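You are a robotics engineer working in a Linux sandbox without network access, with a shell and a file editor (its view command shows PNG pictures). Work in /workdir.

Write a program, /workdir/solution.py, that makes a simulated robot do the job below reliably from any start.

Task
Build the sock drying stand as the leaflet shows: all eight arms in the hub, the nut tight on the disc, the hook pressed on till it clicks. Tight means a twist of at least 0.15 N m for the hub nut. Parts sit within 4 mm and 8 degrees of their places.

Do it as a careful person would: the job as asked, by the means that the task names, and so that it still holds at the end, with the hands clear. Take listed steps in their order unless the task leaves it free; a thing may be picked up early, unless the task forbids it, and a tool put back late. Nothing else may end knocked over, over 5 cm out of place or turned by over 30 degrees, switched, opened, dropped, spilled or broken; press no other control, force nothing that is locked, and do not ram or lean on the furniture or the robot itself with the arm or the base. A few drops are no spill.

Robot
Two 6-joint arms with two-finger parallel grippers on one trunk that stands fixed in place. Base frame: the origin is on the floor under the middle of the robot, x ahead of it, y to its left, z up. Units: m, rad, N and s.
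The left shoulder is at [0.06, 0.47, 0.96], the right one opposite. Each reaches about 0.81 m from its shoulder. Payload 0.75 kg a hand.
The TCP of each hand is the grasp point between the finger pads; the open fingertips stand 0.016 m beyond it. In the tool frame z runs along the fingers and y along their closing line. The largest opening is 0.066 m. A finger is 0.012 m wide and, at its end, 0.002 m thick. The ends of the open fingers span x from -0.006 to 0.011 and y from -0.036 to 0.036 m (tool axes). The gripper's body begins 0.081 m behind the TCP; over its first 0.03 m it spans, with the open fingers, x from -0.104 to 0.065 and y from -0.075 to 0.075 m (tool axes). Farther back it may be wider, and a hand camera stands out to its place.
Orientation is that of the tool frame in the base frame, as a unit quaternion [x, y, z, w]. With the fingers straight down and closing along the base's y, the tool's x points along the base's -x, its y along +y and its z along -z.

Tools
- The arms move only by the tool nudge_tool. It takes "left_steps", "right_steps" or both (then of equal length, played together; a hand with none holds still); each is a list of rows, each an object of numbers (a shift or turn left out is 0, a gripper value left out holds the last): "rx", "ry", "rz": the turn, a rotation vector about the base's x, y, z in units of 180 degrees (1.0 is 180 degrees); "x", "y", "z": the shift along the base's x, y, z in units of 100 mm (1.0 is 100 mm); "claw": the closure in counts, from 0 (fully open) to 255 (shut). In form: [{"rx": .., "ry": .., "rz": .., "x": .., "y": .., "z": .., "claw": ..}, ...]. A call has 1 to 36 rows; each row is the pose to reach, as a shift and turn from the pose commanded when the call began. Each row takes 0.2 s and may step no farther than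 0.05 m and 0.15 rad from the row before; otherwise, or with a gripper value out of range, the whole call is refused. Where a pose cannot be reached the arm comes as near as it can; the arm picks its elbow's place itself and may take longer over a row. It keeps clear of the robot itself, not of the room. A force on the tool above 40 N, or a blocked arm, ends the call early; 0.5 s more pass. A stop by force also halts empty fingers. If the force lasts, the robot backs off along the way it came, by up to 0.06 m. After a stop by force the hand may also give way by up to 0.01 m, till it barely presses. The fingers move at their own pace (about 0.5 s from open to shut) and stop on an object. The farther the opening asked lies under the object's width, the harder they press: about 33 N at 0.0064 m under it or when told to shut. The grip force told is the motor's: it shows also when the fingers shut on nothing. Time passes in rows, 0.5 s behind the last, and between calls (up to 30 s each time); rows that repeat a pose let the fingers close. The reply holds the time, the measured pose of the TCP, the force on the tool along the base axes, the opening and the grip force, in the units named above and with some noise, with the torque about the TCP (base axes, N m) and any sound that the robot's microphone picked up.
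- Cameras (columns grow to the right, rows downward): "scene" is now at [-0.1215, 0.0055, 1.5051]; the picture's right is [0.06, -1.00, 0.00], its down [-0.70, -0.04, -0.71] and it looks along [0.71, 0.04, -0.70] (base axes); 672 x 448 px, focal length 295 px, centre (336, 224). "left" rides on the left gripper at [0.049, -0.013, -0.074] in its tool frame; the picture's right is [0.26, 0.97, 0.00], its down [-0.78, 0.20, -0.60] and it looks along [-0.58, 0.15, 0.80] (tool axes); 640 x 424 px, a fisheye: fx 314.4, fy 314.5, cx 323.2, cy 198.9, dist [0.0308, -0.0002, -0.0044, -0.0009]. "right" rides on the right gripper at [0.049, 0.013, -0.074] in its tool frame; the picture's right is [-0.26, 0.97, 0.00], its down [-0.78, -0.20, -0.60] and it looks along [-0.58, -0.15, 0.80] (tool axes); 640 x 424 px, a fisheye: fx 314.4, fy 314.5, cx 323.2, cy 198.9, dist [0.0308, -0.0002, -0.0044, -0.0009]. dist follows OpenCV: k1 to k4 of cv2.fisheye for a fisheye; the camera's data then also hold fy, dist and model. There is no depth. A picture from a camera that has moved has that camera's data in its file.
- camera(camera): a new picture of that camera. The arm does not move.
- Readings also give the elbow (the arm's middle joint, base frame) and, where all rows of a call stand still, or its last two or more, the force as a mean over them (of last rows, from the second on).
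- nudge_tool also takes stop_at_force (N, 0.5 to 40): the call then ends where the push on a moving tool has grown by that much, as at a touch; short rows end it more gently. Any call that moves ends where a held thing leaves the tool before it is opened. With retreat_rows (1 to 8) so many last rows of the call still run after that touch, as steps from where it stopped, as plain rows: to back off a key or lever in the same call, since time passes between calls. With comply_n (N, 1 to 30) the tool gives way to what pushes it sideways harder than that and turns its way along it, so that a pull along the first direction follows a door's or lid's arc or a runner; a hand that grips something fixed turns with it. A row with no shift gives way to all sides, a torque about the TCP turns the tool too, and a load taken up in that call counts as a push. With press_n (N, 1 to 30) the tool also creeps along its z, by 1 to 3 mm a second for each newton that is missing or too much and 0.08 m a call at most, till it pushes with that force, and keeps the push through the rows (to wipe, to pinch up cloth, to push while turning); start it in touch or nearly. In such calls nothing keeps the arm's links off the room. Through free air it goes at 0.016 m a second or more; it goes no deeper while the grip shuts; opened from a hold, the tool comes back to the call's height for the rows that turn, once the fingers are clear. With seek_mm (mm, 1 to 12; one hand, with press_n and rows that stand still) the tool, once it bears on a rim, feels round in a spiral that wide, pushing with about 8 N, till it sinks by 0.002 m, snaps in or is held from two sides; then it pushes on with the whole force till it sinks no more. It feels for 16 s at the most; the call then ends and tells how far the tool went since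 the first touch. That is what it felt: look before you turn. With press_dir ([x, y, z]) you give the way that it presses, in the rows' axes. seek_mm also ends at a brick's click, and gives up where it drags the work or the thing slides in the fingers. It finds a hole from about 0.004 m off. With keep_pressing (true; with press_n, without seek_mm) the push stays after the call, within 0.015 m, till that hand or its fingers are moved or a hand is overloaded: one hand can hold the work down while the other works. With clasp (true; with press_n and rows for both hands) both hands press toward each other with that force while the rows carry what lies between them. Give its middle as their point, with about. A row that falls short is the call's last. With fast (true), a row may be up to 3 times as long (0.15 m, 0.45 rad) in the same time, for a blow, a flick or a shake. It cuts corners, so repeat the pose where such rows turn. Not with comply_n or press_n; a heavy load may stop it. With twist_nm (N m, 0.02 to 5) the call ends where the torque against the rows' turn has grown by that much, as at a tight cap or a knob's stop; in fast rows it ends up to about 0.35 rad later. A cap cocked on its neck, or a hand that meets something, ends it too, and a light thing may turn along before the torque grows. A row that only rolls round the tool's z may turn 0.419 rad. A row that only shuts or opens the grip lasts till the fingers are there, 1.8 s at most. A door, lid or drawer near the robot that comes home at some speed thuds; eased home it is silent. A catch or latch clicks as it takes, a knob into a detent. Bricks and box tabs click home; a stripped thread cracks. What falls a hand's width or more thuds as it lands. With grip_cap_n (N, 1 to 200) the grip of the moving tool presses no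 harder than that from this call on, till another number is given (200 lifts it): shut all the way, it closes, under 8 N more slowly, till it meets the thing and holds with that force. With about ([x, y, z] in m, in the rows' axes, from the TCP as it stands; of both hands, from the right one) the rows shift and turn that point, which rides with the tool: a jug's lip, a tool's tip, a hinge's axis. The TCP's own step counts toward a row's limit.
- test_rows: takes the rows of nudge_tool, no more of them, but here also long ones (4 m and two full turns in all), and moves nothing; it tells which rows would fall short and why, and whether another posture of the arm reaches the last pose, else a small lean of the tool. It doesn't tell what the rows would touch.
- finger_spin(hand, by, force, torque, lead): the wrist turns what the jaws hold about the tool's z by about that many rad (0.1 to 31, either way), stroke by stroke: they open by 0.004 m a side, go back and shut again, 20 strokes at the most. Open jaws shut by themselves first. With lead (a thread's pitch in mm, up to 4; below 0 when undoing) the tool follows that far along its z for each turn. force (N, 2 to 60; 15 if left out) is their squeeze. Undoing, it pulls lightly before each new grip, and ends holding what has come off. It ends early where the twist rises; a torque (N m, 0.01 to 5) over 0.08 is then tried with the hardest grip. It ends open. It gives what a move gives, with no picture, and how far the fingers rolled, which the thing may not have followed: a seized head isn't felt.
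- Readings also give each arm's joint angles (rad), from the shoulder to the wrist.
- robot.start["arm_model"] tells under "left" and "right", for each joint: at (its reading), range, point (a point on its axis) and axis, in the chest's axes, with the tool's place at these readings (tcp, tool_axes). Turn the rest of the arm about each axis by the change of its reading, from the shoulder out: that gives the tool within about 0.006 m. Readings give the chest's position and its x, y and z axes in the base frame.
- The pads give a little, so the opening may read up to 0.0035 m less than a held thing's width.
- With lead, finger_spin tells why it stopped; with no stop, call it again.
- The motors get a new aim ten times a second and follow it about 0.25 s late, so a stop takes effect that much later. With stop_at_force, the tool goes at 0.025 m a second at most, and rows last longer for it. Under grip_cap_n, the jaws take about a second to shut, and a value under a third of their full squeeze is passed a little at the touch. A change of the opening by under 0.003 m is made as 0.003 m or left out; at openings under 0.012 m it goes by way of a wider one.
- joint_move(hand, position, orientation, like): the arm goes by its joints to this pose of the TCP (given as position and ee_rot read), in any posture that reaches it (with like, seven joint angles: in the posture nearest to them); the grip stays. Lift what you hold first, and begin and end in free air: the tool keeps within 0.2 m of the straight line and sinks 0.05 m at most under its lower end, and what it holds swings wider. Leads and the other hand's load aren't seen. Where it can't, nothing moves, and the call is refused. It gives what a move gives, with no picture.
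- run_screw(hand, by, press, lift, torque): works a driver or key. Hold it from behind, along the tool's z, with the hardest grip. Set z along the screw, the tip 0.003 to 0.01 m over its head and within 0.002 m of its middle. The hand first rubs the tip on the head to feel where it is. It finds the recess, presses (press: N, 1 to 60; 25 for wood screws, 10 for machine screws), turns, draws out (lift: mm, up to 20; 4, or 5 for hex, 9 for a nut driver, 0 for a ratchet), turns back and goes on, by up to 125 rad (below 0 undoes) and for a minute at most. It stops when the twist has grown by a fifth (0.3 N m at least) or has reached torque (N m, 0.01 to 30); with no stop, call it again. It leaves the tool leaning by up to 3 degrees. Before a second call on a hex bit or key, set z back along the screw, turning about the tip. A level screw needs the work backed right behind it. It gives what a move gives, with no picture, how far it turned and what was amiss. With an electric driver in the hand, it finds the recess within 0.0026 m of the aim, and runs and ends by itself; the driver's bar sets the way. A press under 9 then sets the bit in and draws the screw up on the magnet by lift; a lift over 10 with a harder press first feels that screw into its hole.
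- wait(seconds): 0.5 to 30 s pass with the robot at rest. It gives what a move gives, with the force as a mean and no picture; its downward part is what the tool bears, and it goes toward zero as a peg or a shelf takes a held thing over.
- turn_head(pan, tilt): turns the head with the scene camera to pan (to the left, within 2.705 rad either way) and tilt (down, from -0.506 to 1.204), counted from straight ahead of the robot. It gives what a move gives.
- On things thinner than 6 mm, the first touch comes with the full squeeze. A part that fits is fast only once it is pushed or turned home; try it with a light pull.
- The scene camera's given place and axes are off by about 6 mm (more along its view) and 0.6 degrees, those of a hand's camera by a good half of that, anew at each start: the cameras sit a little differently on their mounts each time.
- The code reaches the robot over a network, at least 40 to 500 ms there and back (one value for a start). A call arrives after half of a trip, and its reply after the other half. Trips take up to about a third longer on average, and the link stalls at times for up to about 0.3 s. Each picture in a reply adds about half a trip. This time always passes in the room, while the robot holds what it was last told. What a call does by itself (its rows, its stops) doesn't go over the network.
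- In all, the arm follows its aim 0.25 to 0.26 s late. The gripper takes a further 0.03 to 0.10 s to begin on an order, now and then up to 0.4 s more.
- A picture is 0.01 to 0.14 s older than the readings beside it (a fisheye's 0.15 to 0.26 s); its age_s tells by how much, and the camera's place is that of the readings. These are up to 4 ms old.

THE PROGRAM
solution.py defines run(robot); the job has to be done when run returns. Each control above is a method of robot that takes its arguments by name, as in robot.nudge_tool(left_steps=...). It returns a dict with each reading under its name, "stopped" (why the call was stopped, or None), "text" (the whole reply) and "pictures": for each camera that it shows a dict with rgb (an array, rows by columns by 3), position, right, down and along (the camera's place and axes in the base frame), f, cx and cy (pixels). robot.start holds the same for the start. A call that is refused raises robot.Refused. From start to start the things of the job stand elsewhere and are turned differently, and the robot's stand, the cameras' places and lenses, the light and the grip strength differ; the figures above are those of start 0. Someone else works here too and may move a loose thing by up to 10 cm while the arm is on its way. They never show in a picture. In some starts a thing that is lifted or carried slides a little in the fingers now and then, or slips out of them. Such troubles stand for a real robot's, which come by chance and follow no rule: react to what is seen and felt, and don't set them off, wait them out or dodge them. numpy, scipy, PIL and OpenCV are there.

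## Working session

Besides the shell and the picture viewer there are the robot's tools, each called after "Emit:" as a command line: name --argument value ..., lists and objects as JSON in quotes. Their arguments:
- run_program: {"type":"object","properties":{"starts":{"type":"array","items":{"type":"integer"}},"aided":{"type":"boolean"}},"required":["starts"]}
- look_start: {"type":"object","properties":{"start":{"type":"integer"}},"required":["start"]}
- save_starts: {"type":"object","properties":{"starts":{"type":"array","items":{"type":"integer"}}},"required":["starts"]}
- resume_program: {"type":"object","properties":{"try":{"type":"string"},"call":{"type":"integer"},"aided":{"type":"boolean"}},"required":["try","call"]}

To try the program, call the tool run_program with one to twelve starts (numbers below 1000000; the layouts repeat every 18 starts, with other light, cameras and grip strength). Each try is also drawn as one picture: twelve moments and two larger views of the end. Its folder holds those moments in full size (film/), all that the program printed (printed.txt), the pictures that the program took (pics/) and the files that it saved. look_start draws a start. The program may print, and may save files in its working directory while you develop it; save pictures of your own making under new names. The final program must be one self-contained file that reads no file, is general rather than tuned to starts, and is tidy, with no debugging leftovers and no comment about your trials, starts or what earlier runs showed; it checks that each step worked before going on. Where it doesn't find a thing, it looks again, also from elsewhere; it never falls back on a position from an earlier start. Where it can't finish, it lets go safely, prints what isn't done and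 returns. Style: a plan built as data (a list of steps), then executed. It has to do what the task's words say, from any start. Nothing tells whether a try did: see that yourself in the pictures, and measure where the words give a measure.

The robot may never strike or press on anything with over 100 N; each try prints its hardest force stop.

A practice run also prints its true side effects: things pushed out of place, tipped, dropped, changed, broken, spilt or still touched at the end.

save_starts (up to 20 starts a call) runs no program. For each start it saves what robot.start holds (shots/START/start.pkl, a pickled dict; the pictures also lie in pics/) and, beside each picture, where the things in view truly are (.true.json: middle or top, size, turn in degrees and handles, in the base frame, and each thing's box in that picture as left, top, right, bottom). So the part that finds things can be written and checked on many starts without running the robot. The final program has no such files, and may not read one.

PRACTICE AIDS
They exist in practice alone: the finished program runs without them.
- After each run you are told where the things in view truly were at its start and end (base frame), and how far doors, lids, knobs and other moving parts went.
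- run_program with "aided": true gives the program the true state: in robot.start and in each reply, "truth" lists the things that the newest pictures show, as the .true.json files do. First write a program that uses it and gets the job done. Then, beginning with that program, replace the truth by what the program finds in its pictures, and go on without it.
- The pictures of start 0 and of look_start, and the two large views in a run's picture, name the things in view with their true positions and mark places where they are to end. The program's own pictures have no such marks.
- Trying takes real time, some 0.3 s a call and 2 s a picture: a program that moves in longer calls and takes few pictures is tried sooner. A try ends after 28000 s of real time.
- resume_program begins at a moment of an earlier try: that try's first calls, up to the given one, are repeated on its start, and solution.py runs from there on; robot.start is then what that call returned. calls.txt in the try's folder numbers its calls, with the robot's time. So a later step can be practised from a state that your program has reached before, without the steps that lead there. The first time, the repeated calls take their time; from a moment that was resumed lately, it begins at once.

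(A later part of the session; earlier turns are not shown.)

View /tmp/m.png

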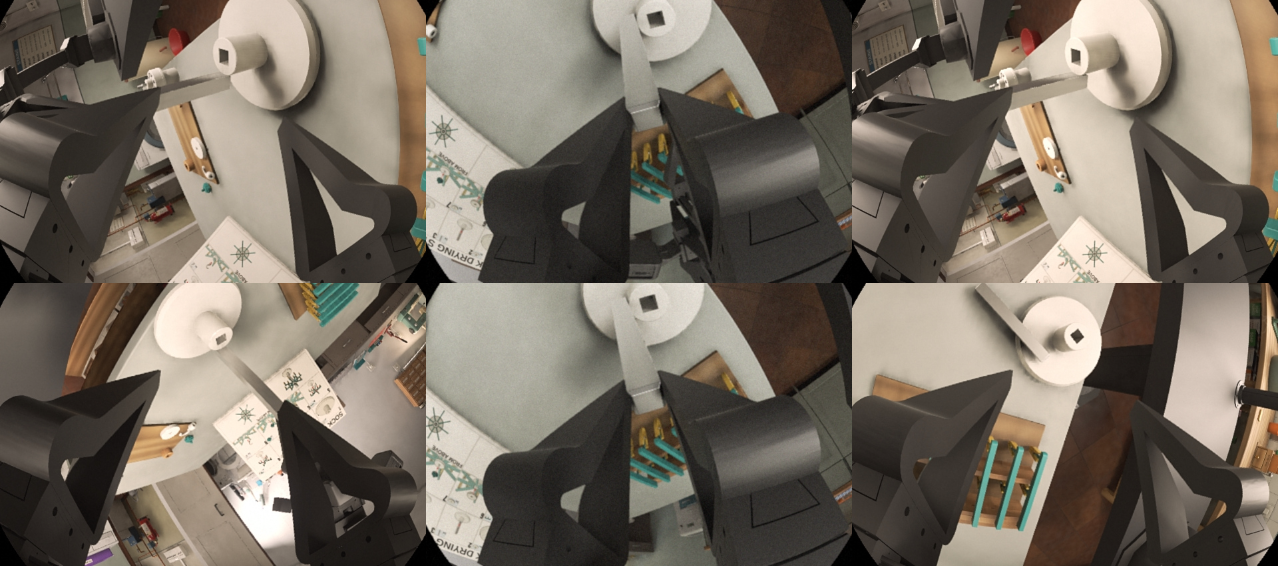

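```bash
cd /workdir && wc -l src/* && cat src/50_robot* src/60_moves*
```

```text
   128 src/10_geometry.py
   153 src/15_shapes.py
    72 src/18_parts.py
    59 src/20_pictures.py
    90 src/30_calibration.py
   153 src/35_fitting.py
   225 src/40_search.py
   281 src/50_robot.py
   182 src/55_bench.py
   204 src/60_moves.py
   292 src/65_handling.py
   385 src/70_building.py
    40 src/90_plan.py
  2264 total
# ---------------------------------------------------------------- the robot

OPEN = 0.066
STIFFNESS = np.array([100.0, 260, 260, 40, 80, 28])
IDLE_FRICTION = np.array([0.42, 0.4, 0.5, 0.09, 0.18, 0.12])
LOAD_FRICTION = np.array([0, 0.57, 0.55, 0, 0.1, 0])


class Arm:
    """One arm. Joint angles and tool poses are the true ones, as far as the calibration knows them."""

    def __init__(self, rig, side):
        self.rig, self.side = rig, side
        start = rig.readings
        model = start["arm_model"][side]
        self.sign = np.array([1 if axis == "y" else np.sign(model["axis"][0][2]) for axis, _ in CHAIN])
        self.limits = np.delete(model["range"], 2, 0) + [0.04, -0.04]
        self.limits[2, 0], self.limits[4, 0] = 0.38, 0.25
        self.shoulder_read = pose(np.round(np.add(start["chest position"], model["point"][1]), 2))
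        self.mount_read = inverse(self.tool_read()) @ View(side, start["pictures"][side]).read
        self.aim = self.offset = np.zeros(6)
        self.calibrate(np.zeros(18))
        self.way, self.trim = np.zeros(6), np.zeros(6)
        self.in_step = self.by_joints = False
        self.held = self.hold = self.width = None

    def calibrate(self, errors):
        self.aim, self.offset = self.aim + errors[:6] - self.offset, errors[:6]
        self.mount = nudged(self.mount_read, errors[6:12])
        self.shoulder = nudged(self.shoulder_read, errors[12:])

    def reading(self, name):
        return np.array(self.rig.readings[f"{self.side}_{name}"], float)

    def tool_read(self):
        return pose(self.reading("position"), Rotation.from_quat(self.reading("ee_rot")).as_matrix())

    def joints(self):
        """The joint angles, made finer by the reading of the tool's position."""
        q = np.delete(self.reading("joint angles"), 2) * self.sign
        where = forward(self.shoulder_read, q)[0][:3, 3]
        J = jacobian(self.shoulder_read, q, where)[:3]
        return q + J.T @ np.linalg.solve(J @ J.T + 0.02 * np.eye(3), self.reading("position") - where) + self.offset

    def tool(self, q=None):
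        return forward(self.shoulder, self.joints() if q is None else q)[0]

    def opening(self):
        return float(self.reading("gripper_width"))

    def has_slipped(self):
        return self.held and (self.width is None or abs(self.opening() - self.width) > 3 * MM)

    def solve(self, T):
        """Joint angles for a tool pose, or None where it is out of reach or near a singular posture."""
        q = backward(self.shoulder, T)
        return q if self.margin(q) >= 0 else None

    def reach(self, T):
        q = self.solve(T)
        if q is None:
            raise Failure(f"the {self.side} arm cannot reach there")
        return q

    def margin(self, q):
        """How far the nearest joint is from its limit."""
        return np.minimum(q - self.offset - self.limits[:, 0], self.limits[:, 1] - q + self.offset).min(-1)

    def strain(self, T):
        """How awkward tool poses are for the arm: about 0 if easy, 1 near a limit or stretched, infinite beyond."""
        q = backward(self.shoulder, T)
        margin = self.margin(q)
        return np.where(margin > 0.04, np.exp((0.1 - margin) / 0.12) + 2 * np.maximum(1.25 - q[..., 2], 0) ** 2, np.inf)

    def sag(self, q):
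        """How far each joint comes to rest from its aim under the arm's own weight."""
        T, points, _ = forward(self.shoulder, q)
        weights = ((points[4], 3.2, 3), (apply(T, [0, 0, -0.1]), 5.8, 5))
        torque = sum(-weight * jacobian(self.shoulder, q, point)[2] * (np.arange(6) < bearers)
                     for point, weight, bearers in weights)
        return torque / STIFFNESS

    def flex(self, q, force):
        """How far each joint's aim has to lie beyond it for the tool to exert this force."""
        return force @ jacobian(self.shoulder, q, self.tool(q)[:3, 3])[:3] / STIFFNESS

    def dead_band(self, q):
        """How far each joint trails its aim through friction, which grows with the load."""
        return IDLE_FRICTION / STIFFNESS + LOAD_FRICTION * np.abs(self.sag(q))

    def bodies(self, q=None, opening=None):
        """The fingers, the palm, the forearm and the upper arm."""
        q = self.joints() if q is None else q
        T, points, _ = forward(self.shoulder, q)
        upper = self.shoulder @ turn("z", q[0]) @ turn("y", q[1])
        forearm = pose(points[4], (upper @ turn("y", q[2]))[:3, :3])
        hand = hand_bodies(T, self.opening() if opening is None else opening)
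        return hand + [(FOREARM_LINK, forearm), (UPPER_LINK, upper)]

    def hop(self, aim):
        """Sets the aim by the joints, which is more exact than rows are."""
        T = forward(self.shoulder_read, aim - self.offset)[0]
        reply = self.rig.call("joint_move", hand=self.side, position=T[:3, 3].tolist(),
                              orientation=Rotation.from_matrix(T[:3, :3]).as_quat().tolist(),
                              like=np.insert((aim - self.offset) * self.sign, 2, 0).tolist())
        self.aim, self.in_step, self.by_joints = aim, True, True
        if reply["stopped"]:
            self.lose_step()
            raise Failure(reply["stopped"])

    def jump(self, q):
        self.hop(q - self.sag(q))

    def play(self, aims, speed=0.2, opening=None):
        """Moves the aim through these joint angles."""
        path = [self.aim]
        for aim in aims:
            start = path[-1]
            for count in itertools.count(int(np.abs(aim - start).max() / 0.2) + 1):
                piece = np.linspace(start, aim, count + 1)
                tools = [self.tool(q) for q in piece]
                steps = np.array([between(a, b) for a, b in zip(tools, tools[1:])]).reshape(-1, 2, 3)
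                if np.all(np.linalg.norm(steps, axis=2) <= [0.2 * speed, 0.145]):
                    break
            path.extend(piece[1:])
        path += path[-1:] * np.searchsorted([0.003, 0.015], np.linalg.norm(steps[-1], axis=1) @ [1, 0.1])
        for first in range(1, len(path), 36):
            begin = forward(self.shoulder_read, self.aim - self.offset)[0]
            steps = [between(begin, forward(self.shoulder_read, q - self.offset)[0]) for q in path[first:first + 36]]
            rows = [dict(zip(("x", "y", "z", "rx", "ry", "rz"), np.r_[s[:3] * 10, s[3:] / np.pi].tolist()))
                    for s in steps]
            if opening is not None:
                rows[0]["claw"] = round(255 * (1 - min(opening, OPEN) / OPEN))
            reply = self.rig.call("nudge_tool", **{self.side + "_steps": rows})
            self.aim, self.by_joints = path[first + len(rows) - 1], False
            if reply["stopped"] or any(words in reply["text"] for words in ("out of reach", "would meet")):
                self.lose_step()
                raise Failure(reply["stopped"] or f"the {self.side} arm fell short")

    def lose_step(self):
        """After a stop the robot aims at where it stood, which is known only roughly."""
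        self.aim, self.in_step, self.by_joints = self.joints(), False, False

    def aims(self, path, force=None):
        """The aims that draw the joints along this path against friction and weight, and add a force at the tool."""
        aims, last = [], self.joints()
        for q in path:
            moves = np.abs(q - last) > 0.0012
            self.way, last = np.where(moves, np.sign(q - last), self.way), np.where(moves, q, last)
            aims.append(q - self.sag(q) + self.way * self.dead_band(q) + self.trim)
            if force is not None:
                aims[-1] += self.flex(q, force)
        return aims

    def straight(self, T):
        """Joint angles along the straight line to a tool pose."""
        start = self.tool()
        step = between(start, T)
        count = int(max(np.linalg.norm(step[:3]) / 0.02, np.linalg.norm(step[3:]) / 0.12)) + 1
        return [self.reach(nudged(start, step * (k + 1) / count)) for k in range(count)]

    def glide(self, T, speed=0.12, force=None):
        self.play(self.aims(self.straight(T), force), speed)

    def press(self, T, push, speed):
        """Goes straight to a pose and then bears down on what is there."""
        path = self.straight(T)
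        self.play(self.aims(path) + self.aims(path[-1:], -push * UP), speed)

    def sink(self, depth):
        """Lowers the tool by up to this depth, till it comes down on something."""
        start, sunk, before = self.tool(), 0.0, -np.inf
        while before + 0.8 * MM < sunk < depth:
            self.hop(*self.aims([self.reach(shift(z=-sunk - 4 * MM) @ start)]))
            sunk, before = start[2, 3] - self.tool()[2, 3], sunk

    def settle(self, T, slack, point=(0, 0, 0), tries=6):
        """Brings a point of the tool within slack (sideways, in height, in turn) of its place at T.

        Where the tool meets something, it stays just over that."""
        trim = self.trim
        if not self.by_joints:
            self.hop(*self.aims([self.reach(T)]))
        for _ in range(tries):
            miss = between(self.tool() @ pose(point), T @ pose(point)) / np.repeat(slack, [2, 1, 3])
            if max(np.linalg.norm(miss[:2]), abs(miss[2]), np.linalg.norm(miss[3:])) < 1 or self.is_blocked():
                break
            self.correct(T, slack, point)
        self.trim = self.lag()
        if self.is_blocked():
            dbg('      touched', self.reading('ft_force'), fmt(self.trim * 1e3, '%.0f'))
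            self.trim = trim
            self.hop(*self.aims([self.reach(shift(z=1.5 * MM) @ self.tool())]))
        dbg('      settled', _, fmt(between(self.tool() @ pose(point), T @ pose(point)) * 1e3), '| trim', fmt(self.trim * 1e3, '%.0f'))

    def lag(self):
        """How far the aim lies from where weight and friction alone would put it."""
        q = self.joints()
        return self.aim - (q - self.sag(q) + self.way * self.dead_band(q))

    def is_blocked(self):
        return self.reading("ft_force")[2] > 9 or np.abs(self.lag()).max() > 0.024

    def correct(self, T, slack, point):
        """One small move toward T: the one with the least expected miss, as a joint that turns back lands less surely."""
        q, scale, options = self.joints(), 1 / np.repeat(slack, [2, 1, 3]), []
        here = self.tool(q) @ pose(point)
        miss, J = scale * between(here, T @ pose(point)), scale[:, None] * jacobian(self.shoulder, q, here[:3, 3])
        for used in itertools.product((0, 1), repeat=3):
            free = J * (used + (1, 1, 1))
            move = np.linalg.solve(free.T @ free + 10 * np.eye(6), free.T @ miss)
            scatter = np.where(move * self.way < 0, 0.3 * self.dead_band(q), 0.0007) * (move != 0)
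            options.append((np.sum((J @ move - miss) ** 2) + np.sum((J * scatter) ** 2), move))
        self.trim = self.lag()
        self.hop(*self.aims([q + min(options, key=lambda option: option[0])[1]]))

    def relax(self, opening=None):
        """Takes all strain out of the arm where it stands."""
        self.way = np.zeros(6)
        self.play(self.aims([self.joints()]), opening=opening)

    def grip(self, opening):
        self.play([self.aim], opening=opening)


class Rig:
    """The robot: its latest readings, its two arms and its cameras."""

    def __init__(self, robot):
        self.robot, self.readings = robot, robot.start
        self.arms = {side: Arm(self, side) for side in ("left", "right")}
        self.head_mount, self.sounds = np.eye(4), ""

    def call(self, name, **arguments):
        try:
            reply = getattr(self.robot, name)(**arguments)
        except self.robot.Refused as refusal:
            raise Failure(f"{name} was refused: {refusal}") from refusal
        if "left_position" in reply:
            self.readings = reply
        self.sounds += str(reply.get("heard", ""))
        return reply

    def camera_pose(self, view):
        if view.camera == "scene":
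            return view.read @ self.head_mount
        arm = self.arms[view.camera]
        return arm.tool(view.joints + arm.offset) @ arm.mount

    def look(self, camera):
        view = View(camera, self.call("camera", camera=camera)["pictures"][camera])
        for arm in self.arms.values():
            q = arm.joints()
            if arm.side == camera:
                exact = backward(arm.shoulder_read, view.read @ inverse(arm.mount_read))
                if np.abs(exact + arm.offset - q).max() < 0.05:
                    q = exact + arm.offset
                view.joints, view.tool = q - arm.offset, arm.tool(q)
                view.screens += [(shape, T, 0.8 * MM) for shape, T in hand_bodies(view.tool, arm.opening() + 3.6 * MM)[:2]]
            else:
                view.screens += [(shape, T, 2 * MM) for shape, T in arm.bodies(q, arm.opening() + 4 * MM)]
        view.pose = self.camera_pose(view)
        return view

    def calibrate(self, views):
        """Finds the joints' offsets and how the arms and cameras sit, from pictures of a room at rest."""
        def camera_poses(errors):
            self.head_mount = nudged(np.eye(4), errors[:6])
            for arm, own in zip(self.arms.values(), errors[6:].reshape(2, -1)):
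                arm.calibrate(own)
            return [self.camera_pose(view) for view in views]

        spread = np.repeat([8 * MM, 0.01] + [0.02, 0.04, 3 * MM, 0.006, 2 * MM, 0.005] * 2, 3)
        errors, agreeing = bundle_adjust(feature_tracks(views), camera_poses, spread)
        for view, T in zip(views, camera_poses(errors)):
            moved = T @ inverse(view.pose)
            view.screens = [(shape, moved @ U, margin) for shape, U, margin in view.screens]
            view.pose = T
        return agreeing


# ---------------------------------------------------------------- getting about

DOWN = np.diag([-1.0, 1, -1, 1])


def attitude(azimuth, lean=0.0, roll=0.0):
    """The tool's axes with the fingers down, then leant so that they point toward the azimuth."""
    return turn("z", azimuth) @ turn("y", -lean) @ DOWN @ turn("z", roll)


def beside_shoulder(arm, ahead, inward, up, azimuth, lean, roll):
    """A tool pose from the shoulder, mirrored for the right arm (m and degrees)."""
    side = np.sign(arm.shoulder_read[1, 3])
    return arm.shoulder_read @ shift(ahead, -side * inward, up) @ attitude(*DEG * np.r_[side * azimuth, lean, side * roll])


def sweep(change):
    """About how far the hand moves with this change of the joint angles."""
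    return np.linalg.norm(change * [0.55, 0.55, 0.45, 0.25, 0.25, 0.13], axis=-1)


RETREATS = [(0.05, 1, 0), (0.1, 0.95, 0), (0.17, 0.85, 0), (0.26, 0.7, 0), (0.34, 0.55, 0), (0.05, 0.7, 0),
            (0.16, 0.55, 0), (0.005, 0.8, 0), (0.005, 1, 0.2), (0.005, 1, -0.2), (0.17, 0.85, 0.25), (0.17, 0.85, -0.25)]
PARKED = (0.21, -0.12, 0.14, 30, 0, 0)
GLANCES = [(0.30, -0.04, 0.11, -25, 22, 0), (0.40, 0.03, 0.04, -60, 30, 0), (0.34, -0.03, 0.04, -120, 30, -60),
           (0.19, 0.42, 0.04, -90, 20, -100), (0.24, 0.22, 0.04, -40, 35, -80), (0.36, 0.37, 0.06, -40, 35, -25),
           (0.30, 0.35, 0.03, 0, -15, 0), (0.39, 0.17, 0.03, -30, -15, 0), (0.16, 0.29, 0.16, -10, 20, -10),
           (0.45, 0.08, 0.07, -10, 5, 10), (0.38, 0.17, 0.12, -10, 25, 30), (0.34, 0.25, 0.09, -30, 10, 60),
           (0.42, 0.11, 0.04, 0, 35, 95), (0.28, 0.22, 0.04, 80, 30, 110)]


class Mover:
    """Moves the arms about the bench without touching anything, and looks for things."""

    def __init__(self, robot):
        self.rig = Rig(robot)
        self.arms = list(self.rig.arms.values())
        self.bench = Bench(self.rig)
        self.looked_from = []

    def other(self, arm):
        return self.arms[1 - self.arms.index(arm)]

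    def get_bearings(self):
        """Looks at the room from many sides, well above the table, to calibrate the robot and find the things."""
        def go(arm, place):
            arm.play(arm.aims([arm.solve(beside_shoulder(arm, *place))]), 0.24)

        for arm in self.arms:
            q = arm.joints()
            arm.jump(np.r_[q[0], q[1] - 0.2, q[2:] + [0.1, 0, 0.1, 0]])
            go(arm, PARKED)
        views = []
        for pan, tilt in ((0.35, 0.75), (-0.35, 0.75), (0, 0.85)):
            self.rig.call("turn_head", pan=pan, tilt=tilt)
            views.append(self.rig.look("scene"))
        for arm in self.arms:
            for place in GLANCES:
                go(arm, place)
                views.append(self.rig.look(arm.side))
            go(arm, PARKED)
        agreeing = self.rig.calibrate(views)
        dbg('agree', agreeing, *[fmt(np.r_[a.offset, between(a.mount_read, a.mount), between(a.shoulder_read, a.shoulder)] * 1e3, '%.0f') + ';' for a in self.arms])
        if np.median(agreeing) < 30:
            raise Failure("the pictures do not agree with each other")
        self.bench.survey(views)
        if self.bench.the(RACK).pose is None:
            self.seek(self.bench.the(RACK))

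    def room(self, arm, q, opening, others, enough=0.03):
        """How clear the arm and its load are at these joint angles."""
        *hand, forearm, upper = arm.bodies(q, opening)
        hand += self.bench.load(arm, q)
        return self.bench.room(hand + [forearm], others, clearance(hand, [upper], enough))

    def route(self, arm, goal, width, berth):
        """The postures of a clear way to the goal, or None: straight through the joints, or over what is between."""
        start = arm.joints()
        others = self.bench.bodies() + self.other(arm).bodies() + self.bench.load(self.other(arm))
        ends = [(q, self.room(arm, q, width, others)) for q in (start, goal)]
        stops = np.array([start, goal] + self.retreats(arm, start) + self.retreats(arm, goal))

        @functools.cache
        def clear(a, b):
            for q in np.linspace(stops[a], stops[b], int(sweep(stops[b] - stops[a]) / 0.025) + 2)[1:]:
                need = min([0.028] + [gap - 2 * MM + 0.12 * max(sweep(q - end) - 0.05, 0) for end, gap in ends])
                if self.room(arm, q, width, others) < min(need, berth * need):
                    return False
            return True

        lengths = sweep(stops[:, None] - stops) + 0.02
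        while True:
            toward = shortest_path(lengths, indices=1, return_predecessors=True)[1]
            if toward[0] < 0:
                return None
            route = [0]
            while route[-1] != 1:
                route.append(toward[route[-1]])
            blocked = next((leg for leg in itertools.pairwise(route) if not clear(*leg)), None)
            if blocked is None:
                dbg('   travel', arm.side, route, fmt(goal, '%.2f'), 'room', fmt([e[1] * 1e3 for e in ends], '%.0f'), berth)
                return list(stops[route[1:]])
            lengths[blocked] = lengths[blocked[::-1]] = np.inf

    def travel(self, arm, T, opening=None):
        """Brings the tool to a pose by a clear way, if it can one that gives everything a wide berth."""
        goal, width = arm.reach(T), max(arm.opening(), opening or 0)
        route = next(filter(None, (self.route(arm, goal, width, berth) for berth in (1, 0.7, 0.35))), None)
        if not route:
            raise Failure(f"the {arm.side} arm has no clear way")
        arm.trim = np.zeros(6)
        arm.play(arm.aims(route), 0.16 if arm.held else 0.22, opening)

    @staticmethod
    def retreats(arm, q):
        """Postures with the wrist higher, nearer or more to a side than at q, and the hand turned much the same way."""
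        wrist = forward(np.eye(4), q)[1][4]
        postures = []
        for rise, share, swing in RETREATS:
            radius = max(share * np.linalg.norm(wrist[:2]), 0.2)
            raised = backward(np.eye(4), shift(radius, 0, wrist[2] + rise + HAND))
            posture = np.r_[q[0] + swing, raised[1:3], q[3], q[4] + np.cos(q[3]) * np.sum(q[1:3] - raised[1:3]), q[5]]
            if np.isfinite(posture).all():
                postures.append(np.clip(posture, *(arm.limits.T + arm.offset + [[0.03], [-0.03]])))
        return postures

    def park(self, arm):
        T = beside_shoulder(arm, *PARKED)
        if np.linalg.norm(between(arm.tool(), T)) > 0.1:
            self.travel(arm, T, None if arm.held else OPEN)
        if not arm.in_step:
            arm.jump(arm.solve(T))

    def viewpoints(self, arm, point, elevations, distances, keep_from=(), across=np.zeros(3)):
        """Tool poses, the best first, from which the hand's camera sees the point, if it can across a direction.

        Places that have been looked from in this step come later."""
        sight = unit([-0.25, -6 * arm.mount[1, 3], 1])
        sideways = unit(np.cross(sight, [1, 0, 0]))
        eye_to_tool = inverse(pose(arm.mount[:3, 3], np.c_[np.cross(sideways, sight), sideways, sight]))
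        ways = list(itertools.product(range(0, 360, 15), enumerate(elevations), enumerate(distances), range(0, 360, 60)))
        poses = np.array([pose(point) @ attitude(azimuth * DEG, (90 - elevation) * DEG, roll * DEG) @ shift(z=-distance)
                          for azimuth, (_, elevation), (_, distance), roll in ways]) @ eye_to_tool
        joints = backward(arm.shoulder, poses)
        costs = (arm.strain(poses) + [0.4 * way[1][0] + 0.3 * way[2][0] for way in ways]
                 + 0.25 * np.nan_to_num(np.abs(joints - arm.joints()).max(1)) + (poses[:, :3, :3] @ sight @ across) ** 2
                 + 0.3 * sum(np.linalg.norm(poses[:, :3, 3] - place, axis=1) < 0.06 for place in self.looked_from))
        busy = self.other(arm).bodies() + list(keep_from)
        others = self.bench.bodies() + busy + self.bench.load(self.other(arm))
        screens = [(shape, T, 0) for shape, T in others]
        for k in np.argsort(costs)[:np.isfinite(costs).sum()]:
            eye = apply(poses[k], arm.mount[:3, 3])
            near = point[None] + 0.045 * unit(eye - point)
            if not hidden(near, eye, screens, 3 * MM).any() and self.room(arm, joints[k], OPEN, others) > 0.025:
                yield poses[k]

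    def watch(self, arm, point, elevations=(60, 45, 75, 30), distances=(0.17, 0.22, 0.3), **wishes):
        """Points an empty hand's camera at the point. Tells whether it could."""
        for T in itertools.islice(self.viewpoints(arm, point, elevations, distances, **wishes), 0, 12, 4):
            try:
                self.looked_from.append(T[:3, 3])
                self.travel(arm, T, OPEN)
                return True
            except Failure as failure:
                print(f"Looking from elsewhere, as {failure}.")
        return False

    def nearer_arm(self, point):
        return min(self.arms, key=lambda arm: np.linalg.norm(point - arm.shoulder[:3, 3]) + bool(arm.held))

    def inspect(self, thing, spread, arm=None, **wishes):
        """Takes a close look at a thing. Tells whether it is about where it should be."""
        arm = arm or self.nearer_arm(thing.middle)
        self.park(self.other(arm))
        return self.watch(arm, thing.middle, **wishes) and self.bench.refit(thing, [self.rig.look(arm.side)], spread)

    def seek(self, thing):
        """Looks for a thing that is not where it was: first round that place, then all over the table."""
        height, views = self.bench.height, []
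        spots = [np.array([x, y, height]) for x in (0.34, 0.56) for y in (-0.42, -0.16, 0.1, 0.36)]
        last_pose = thing.last_pose if thing.pose is None else thing.pose
        if last_pose is not None:
            last_seen = apply(last_pose, thing.kind.shape.ball[0])
            spots.sort(key=lambda spot: np.linalg.norm(spot - last_seen))
            spots.insert(0, np.r_[last_seen[:2], height])
        for spot in spots:
            arm = self.nearer_arm(spot)
            self.park(self.other(arm))
            eyes, aimed = [], spot + 0.06 * thing.fitted * UP
            for T in self.viewpoints(arm, aimed, (62, 50, 75), (0.3, 0.36, 0.24)):
                eye = apply(T, arm.mount[:3, 3])
                if all(np.linalg.norm(eye - other) > 0.15 for other in eyes):
                    eyes.append(eye)
                    self.looked_from.append(T[:3, 3])
                    self.travel(arm, T, OPEN)
                    views.append(self.rig.look(arm.side))
                if len(eyes) == 3:
                    break
            if eyes and self.bench.find_near(thing, views, spot, SURE):
                return
        if not any(self.bench.find_near(thing, views, spot, FOUND + 0.05) for spot in spots):
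            raise Failure(f"the {thing.kind.name} is nowhere to be seen")
```

```bash
cd /workdir && cat src/65_handling*
```

```text
# ---------------------------------------------------------------- taking and putting down

@dataclasses.dataclass(eq=False)
class Grip:
    """A way to hold a thing: the tool's pose in it, the width between the pads, and how much it is disliked.

    Far off, the fingers may come at it a little askew; the thing then rights itself between them."""
    pose: np.ndarray
    width: float
    cost: float
    askew: np.ndarray = None


def grips(place, width, azimuths, leans, depth, cost, skews=(0,)):
    """Grips of a place that lies depth beyond the tool's point (mm and degrees). A lean above 0 has the camera below."""
    def tool(azimuth, lean, skew):
        return (pose(np.multiply(place, MM)) @ turn("z", azimuth * DEG) @ turn("x", skew * DEG)
                @ attitude(0, lean * DEG) @ shift(z=-depth * MM))

    return [Grip(tool(azimuth, lean, 0), width * MM, cost(lean) + (skew / 7) ** 2, tool(azimuth, lean, skew))
            for azimuth in azimuths for lean in leans for skew in skews]


SQUARE, ROUND, FLATS = range(0, 360, 90), range(0, 360, 15), range(0, 360, 45)
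LEANS = range(-120, 121, 10)
SIDELONG = [lean for lean in LEANS if abs(lean) >= 50]
GRIPS = {
    FOOT: grips((0, 0, 44), 40, ROUND, (-60, -50, -40, 40, 50, 60), 4, lambda lean: 0),
    POLE: (grips((0, 0, 130), 16, SQUARE, LEANS, 3, lambda lean: ((lean + 25) / 90) ** 2 + (lean > 10))
           + grips((0, 0, 125), 16, SQUARE, SIDELONG, 10, lambda lean: 0.5 + ((lean + 25) / 90) ** 2)
           + grips((0, 0, 95), 16, SQUARE, SIDELONG, 10, lambda lean: 0.7 + ((lean + 25) / 90) ** 2)),
    HUB: grips((0, 0, 50), 58, ROUND, LEANS, 3, lambda lean: ((lean + 15) / 70) ** 2),
    PEG_ARM: grips((20, 0, 8), 8, (0,), range(-50, 51, 5), 9, lambda lean: (lean / 40) ** 2, (-9, -6, -3, 0, 3, 6, 9)),
    DISC: grips((0, 0, 6.5), 54, ROUND, range(-60, 61, 5), 12, lambda lean: (lean / 50) ** 2),
    NUT: grips((0, 0, 10), 29, FLATS, LEANS, 10, lambda lean: (lean / 50) ** 2),
    HOOK: (grips((0, 0, 12.5), 18, (90, 270), SIDELONG, 11.5, lambda lean: ((abs(lean) - 60) / 50) ** 2)
           + grips((0, 0, 11), 18, (0, 180), range(-50, 51, 10), 10, lambda lean: (lean / 50) ** 2)),
}
STAND_OFF = 0.045


def pull_out(thing):
    """How far a thing is lifted straight up when it is taken."""
    return {FOOT: 0.0, POLE: 0.055, HUB: 0.048, PEG_ARM: 0.07}.get(thing.kind, 0.03)


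def jaw_gap(width):
    """How far the fingers open to go round something of this width."""
    return min(1.3 * width + 0.01, OPEN)


class Site:
    """Poses at which a thing is to be taken or left, and what each grip of each arm costs there."""

    def __init__(self, mover, thing, poses, rise, choices, taking):
        self.mover, self.thing, self.poses, self.choices = mover, thing, poses, choices
        tools = np.array(poses) @ np.array([grip.askew if taking else grip.pose for grip in choices])[:, None]
        self.tools = np.array([tools, tools @ shift(z=-STAND_OFF), shift(z=rise) @ tools])
        low = (tools[..., 2, :3] @ PALM.corners.T).min(-1) + tools[..., 2, 3] < mover.bench.height + 6 * MM
        self.costs = np.array([arm.strain(self.tools).max(0) + np.where(low, np.inf, 0) for arm in mover.arms])
        self.checked = np.zeros(self.costs.shape, bool)

    def check(self, index):
        """Adds to a cost how tight the place is for the hand. Tells whether that had been done already."""
        if self.checked[index]:
            return True
        arm, grip, bench = self.mover.arms[index[0]], self.choices[index[1]], self.mover.bench
        others, own = bench.bodies(self.thing), [(self.thing.kind.shape, self.poses[index[2]])]
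        postures = [arm.bodies(arm.solve(T), jaw_gap(grip.width)) for T in self.tools[:, index[1], index[2]]]
        fingers = min(bench.room(bodies[:2], others, 0.004) for bodies in postures)
        rest = min([bench.room(bodies[2:4], others, clearance(bodies[:3], bodies[4:])) for bodies in postures]
                   + [clearance(postures[0][2:3], own)])
        cramped = fingers < -1.5 * MM or rest < 6 * MM
        self.costs[index] += np.inf if cramped else 0.3 * np.exp(-fingers / MM) + 3 * np.exp(-rest / 0.008)
        self.checked[index] = True
        return False


def best_carry(start, end):
    """The cheapest arm and grip that suit both sites: (cost, arm's number, grip's number, pose numbers), or None."""
    liking = np.array([grip.cost for grip in start.choices])
    while True:
        total = liking + start.costs.min(2) + end.costs.min(2)
        way = np.unravel_index(total.argmin(), total.shape)
        if not np.isfinite(total[way]):
            return None
        picks = [site.costs[way].argmin() for site in (start, end)]
        if start.check((*way, picks[0])) and end.check((*way, picks[1])):
            return total[way], *way, picks


class Handler(Mover):
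    """Takes things, carries them and puts them down."""

    def site(self, thing, poses, rise=None, choices=None, taking=False):
        rise = pull_out(thing) if rise is None else rise
        return Site(self, thing, poses, rise, choices or GRIPS[thing.kind], taking)

    def carrier(self, thing):
        return next((arm for arm in self.arms if arm.held is thing), None)

    def source(self, thing):
        return self.site(thing, [thing.pose], taking=True)

    def approach(self, arm, thing, grip):
        """Brings the open fingers round a thing, after a last look at it from just before it. Returns the pose aimed at."""
        dbg('grasp', thing.kind.name, arm.side, 'lean %.0f' % (angle_between(grip.pose[:3, 2], -UP) / DEG), 'x up %.2f' % grip.pose[2, 0], 'skew %.0f' % (angle_between(grip.pose[:3, 1], grip.askew[:3, 1]) / DEG), 'cost %.1f' % grip.cost)
        self.park(self.other(arm))
        self.travel(arm, thing.pose @ grip.askew @ shift(z=-STAND_OFF), jaw_gap(grip.width))
        turning = min(0.06, 2 * MM / thing.kind.shape.ball[1])
        spread = np.array([2.5 * MM, 2.5 * MM, 1.5 * MM, 0.012, 0.012, turning if thing.kind.sides else 0.001])
        if not self.bench.refit(thing, [self.rig.look(arm.side)], spread, wider=spread * [3, 3, 1, 1, 1, 3]):
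            thing.lose()
            raise Failure(f"the {thing.kind.name} is not where it was")
        T, tips = thing.pose @ grip.askew, (0, 0, 0.01)
        arm.glide(T @ shift(z=-0.026))
        arm.settle(T @ shift(z=-0.023), (1.5 * MM, 2.5 * MM, 0.03), tips)
        arm.glide(T @ shift(z=-0.003), 0.06)
        arm.settle(T, (1.2 * MM, 1.2 * MM, 0.03), tips, tries=2)
        return T

    def grasp(self, arm, thing, grip):
        T = self.approach(arm, thing, grip)
        arm.grip(0)
        dbg('   shut', arm.opening(), arm.reading('grip_force'), fmt(1e3 * between(T, arm.tool())))
        if not -4 * MM < arm.opening() - grip.width < 3 * MM:
            self.let_go(arm, grip.width)
            raise Failure(f"the fingers did not close on the {thing.kind.name}")
        off_centre = between(np.eye(4), inverse(T) @ arm.tool()) * [1, 0, 1, 0, 1, 0]
        arm.held, arm.hold, arm.width = thing, inverse(grip.pose @ nudged(np.eye(4), off_centre)), arm.opening()
        thing.last_pose, thing.holder = thing.pose, None

    def take(self, arm, thing, grip):
        self.grasp(arm, thing, grip)
        arm.glide(shift(z=pull_out(thing)) @ arm.tool(), 0.07)

    def see_hold(self, arm, views):
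        """Finds how the held thing sits in the fingers now."""
        thing, tool = arm.held, views[0].tool
        thing.pose = tool @ arm.hold
        snug, slid = [MM, 0.5 * MM, MM, 0.01, 0.02, 0.01], [5 * MM, 0.5 * MM, 5 * MM, 0.015, 0.14, 0.015]
        found = not arm.has_slipped() and self.bench.refit(thing, views, snug, tool @ shift(z=0.008), wider=slid)
        if not found:
            arm.width = None
            raise Failure(f"the {thing.kind.name} is not to be seen in the fingers")
        arm.hold = inverse(tool) @ thing.pose
        return found

    def let_go(self, arm, width=None):
        """Opens the fingers without strain on what they hold, and draws them back."""
        if arm.held:
            arm.held.pose = arm.tool() @ arm.hold
        gap = jaw_gap(width or arm.opening())
        arm.held = None
        arm.relax(gap)
        self.back_off(arm, -STAND_OFF * arm.tool()[:3, 2])

    @staticmethod
    def back_off(arm, way):
        """Moves the tool straight along this way, as far as the arm reaches."""
        tool = arm.tool()
        arm.glide(next((T for T in (pose(share * way) @ tool for share in (1, 0.7, 0.45)) if arm.solve(T) is not None), tool))

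    def free_spots(self, thing, radius, overhang=0.0):
        """Places of the table at which a disc of this radius lies clear of the rest, with the gap that is left."""
        bench = self.bench
        spots = np.array([(x, y, bench.height) for x in np.arange(0.24, 0.7, 0.005) for y in np.arange(-0.6, 0.6, 0.005)])
        gaps = bench.inset(spots) + overhang
        for shape, T in bench.bodies(thing):
            gaps = np.minimum(gaps, footprint_gap(shape, T, spots))
        return spots[gaps > radius], gaps[gaps > radius] - radius

    def fetch(self, thing, goals, rise):
        """Takes a thing so that it can be brought to one of the goals, by way of the table if need be."""
        for _ in range(3):
            if thing.pose is None:
                self.seek(thing)
            start, end = self.source(thing), self.site(thing, goals, rise)
            direct = best_carry(start, end)
            dbg('fetch', thing.kind.name, direct)
            relay = None if direct and direct[0] < 3 else self.best_relay(thing, end)
            if direct and (not relay or direct[0] < relay[0] + 2):
                self.take(self.arms[direct[1]], thing, start.choices[direct[2]])
                return self.arms[direct[1]]
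            if not relay:
                break
            _, arm, grip, rest = relay
            self.take(arm, thing, grip)
            self.put_down(arm, rest)
        thing.lose()
        raise Failure(f"no grip brings the {thing.kind.name} to its place")

    def resting_poses(self, thing):
        """Poses in which a thing may be left for a while: away from tall things, handy for both arms or for one."""
        if thing.kind is PEG_ARM:
            return [T for _, T in self.bench.holders(thing)]
        spots, gaps = self.free_spots(thing, thing.kind.shape.ball[1] + 0.012)
        awkward, chosen = -np.minimum(gaps, 0.05), []
        for shape, T in self.bench.bodies(thing):
            if apply(T, shape.corners)[:, 2].max() > self.bench.height + 0.08:
                awkward = np.maximum(awkward, 0.2 - 2 * footprint_gap(shape, T, spots))
        reaches = [np.abs(np.linalg.norm((spots - arm.shoulder[:3, 3])[:, :2], axis=1) - 0.4) for arm in self.arms]
        for count, reach in zip((4, 6, 8), (np.maximum(*reaches), *reaches)):
            for spot in spots[np.argsort(reach + awkward)]:
                if len(chosen) < count and all(np.linalg.norm(spot - other) > 0.06 for other in chosen):
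                    chosen.append(spot)
        rests = {POLE: POLE.rests[1:], HOOK: HOOK.rests[:2], NUT: NUT.rests[:2]}.get(thing.kind, thing.kind.rests[:1])
        return [pose(spot) @ turn("z", yaw * DEG) @ rest for spot in chosen for yaw in range(0, 360, 20) for rest in rests]

    def best_relay(self, thing, end):
        """The best way to put a thing down so that it can be taken anew for the site: (cost, arm, grip, pose)."""
        start, rests = self.source(thing), self.resting_poses(thing)
        leave = retake = self.site(thing, rests)
        while True:
            legs = [(np.array([grip.cost for grip in far.choices]) + far.costs.min(2))[..., None] + near.costs
                    for near, far in ((leave, start), (retake, end))]
            total = sum(leg.min((0, 1)) for leg in legs)
            k = total.argmin()
            if not np.isfinite(total[k]):
                return None
            first, second = (np.unravel_index(leg[..., k].argmin(), leg.shape[:2]) for leg in legs)
            if (start.check((*first, 0)) and end.check((*second, end.costs[second].argmin()))
                    and leave.check((*first, k)) and retake.check((*second, k))):
                dbg('relay', total[k], first, second, fmt(rests[k][:3, 3] * 1e3))
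                return total[k], self.arms[first[0]], start.choices[first[1]], rests[k]

    def put_down(self, arm, rest):
        self.park(self.other(arm))
        self.travel(arm, shift(z=pull_out(arm.held)) @ rest @ inverse(arm.hold))
        with contextlib.suppress(Failure):
            self.see_hold(arm, [self.rig.look(arm.side)])
        T = rest @ inverse(arm.hold)
        arm.glide(shift(z=0.02) @ T)
        arm.settle(shift(z=0.02) @ T, (MM, 2 * MM, 0.03))
        arm.glide(shift(z=-0.003) @ T, 0.03)
        self.let_go(arm)

    def lay_aside(self, arm):
        """Puts the held thing down in a free place or where it was taken, whichever suits its hold best."""
        rests = self.resting_poses(arm.held) + [arm.held.last_pose]
        try:
            self.put_down(arm, rests[self.best_place(arm, rests)])
        except Failure:
            arm.width = None
            raise

    def best_place(self, arm, poses, rise=None):
        """The number of the pose to which the held thing is brought most easily."""
        site = self.site(arm.held, poses, rise, [Grip(inverse(arm.hold), arm.opening(), 0)])
        site.costs[self.arms.index(self.other(arm))] = np.inf
        carry = best_carry(site, site)
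        if not carry:
            raise Failure(f"the {arm.held.kind.name} cannot be placed as it is held")
        return carry[3][0]

    def give_up(self, arm):
        """Gives up a thing that has slipped. If it still hangs in the fingers, it is set down by feel where it was taken."""
        thing, tool = arm.held, arm.tool()
        thing.pose = tool @ arm.hold
        if arm.opening() > 2 * MM:
            slide = max(apply(thing.pose, thing.kind.shape.corners)[:, 2].max() - tool[2, 3], 0) + 0.005
            arm.hold = inverse(tool) @ shift(z=-slide) @ thing.pose
            self.travel(arm, shift(z=pull_out(thing)) @ thing.last_pose @ inverse(arm.hold))
            arm.sink(pull_out(thing) + slide + 0.005)
            self.let_go(arm)
        arm.held = None
        thing.lose()

    def clear_hands(self):
        self.recover(empty_handed=True)
        for arm in self.arms:
            self.park(arm)

    def recover(self, empty_handed):
        """After a failure: frees the hands from where they are, and notes what has slipped out of them."""
        for arm in self.arms:
            if not arm.in_step:
                arm.jump(arm.joints())
            if arm.held:
                arm.grip(0)
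            if arm.has_slipped():
                print(f"The {arm.held.kind.name} has slipped.")
                self.give_up(arm)
            if self.room(arm, arm.joints(), arm.opening(), self.bench.bodies()) < 0.01:
                if arm.held:
                    self.back_off(arm, 0.06 * UP)
                else:
                    self.let_go(arm)
            if arm.held and empty_handed:
                self.lay_aside(arm)
```

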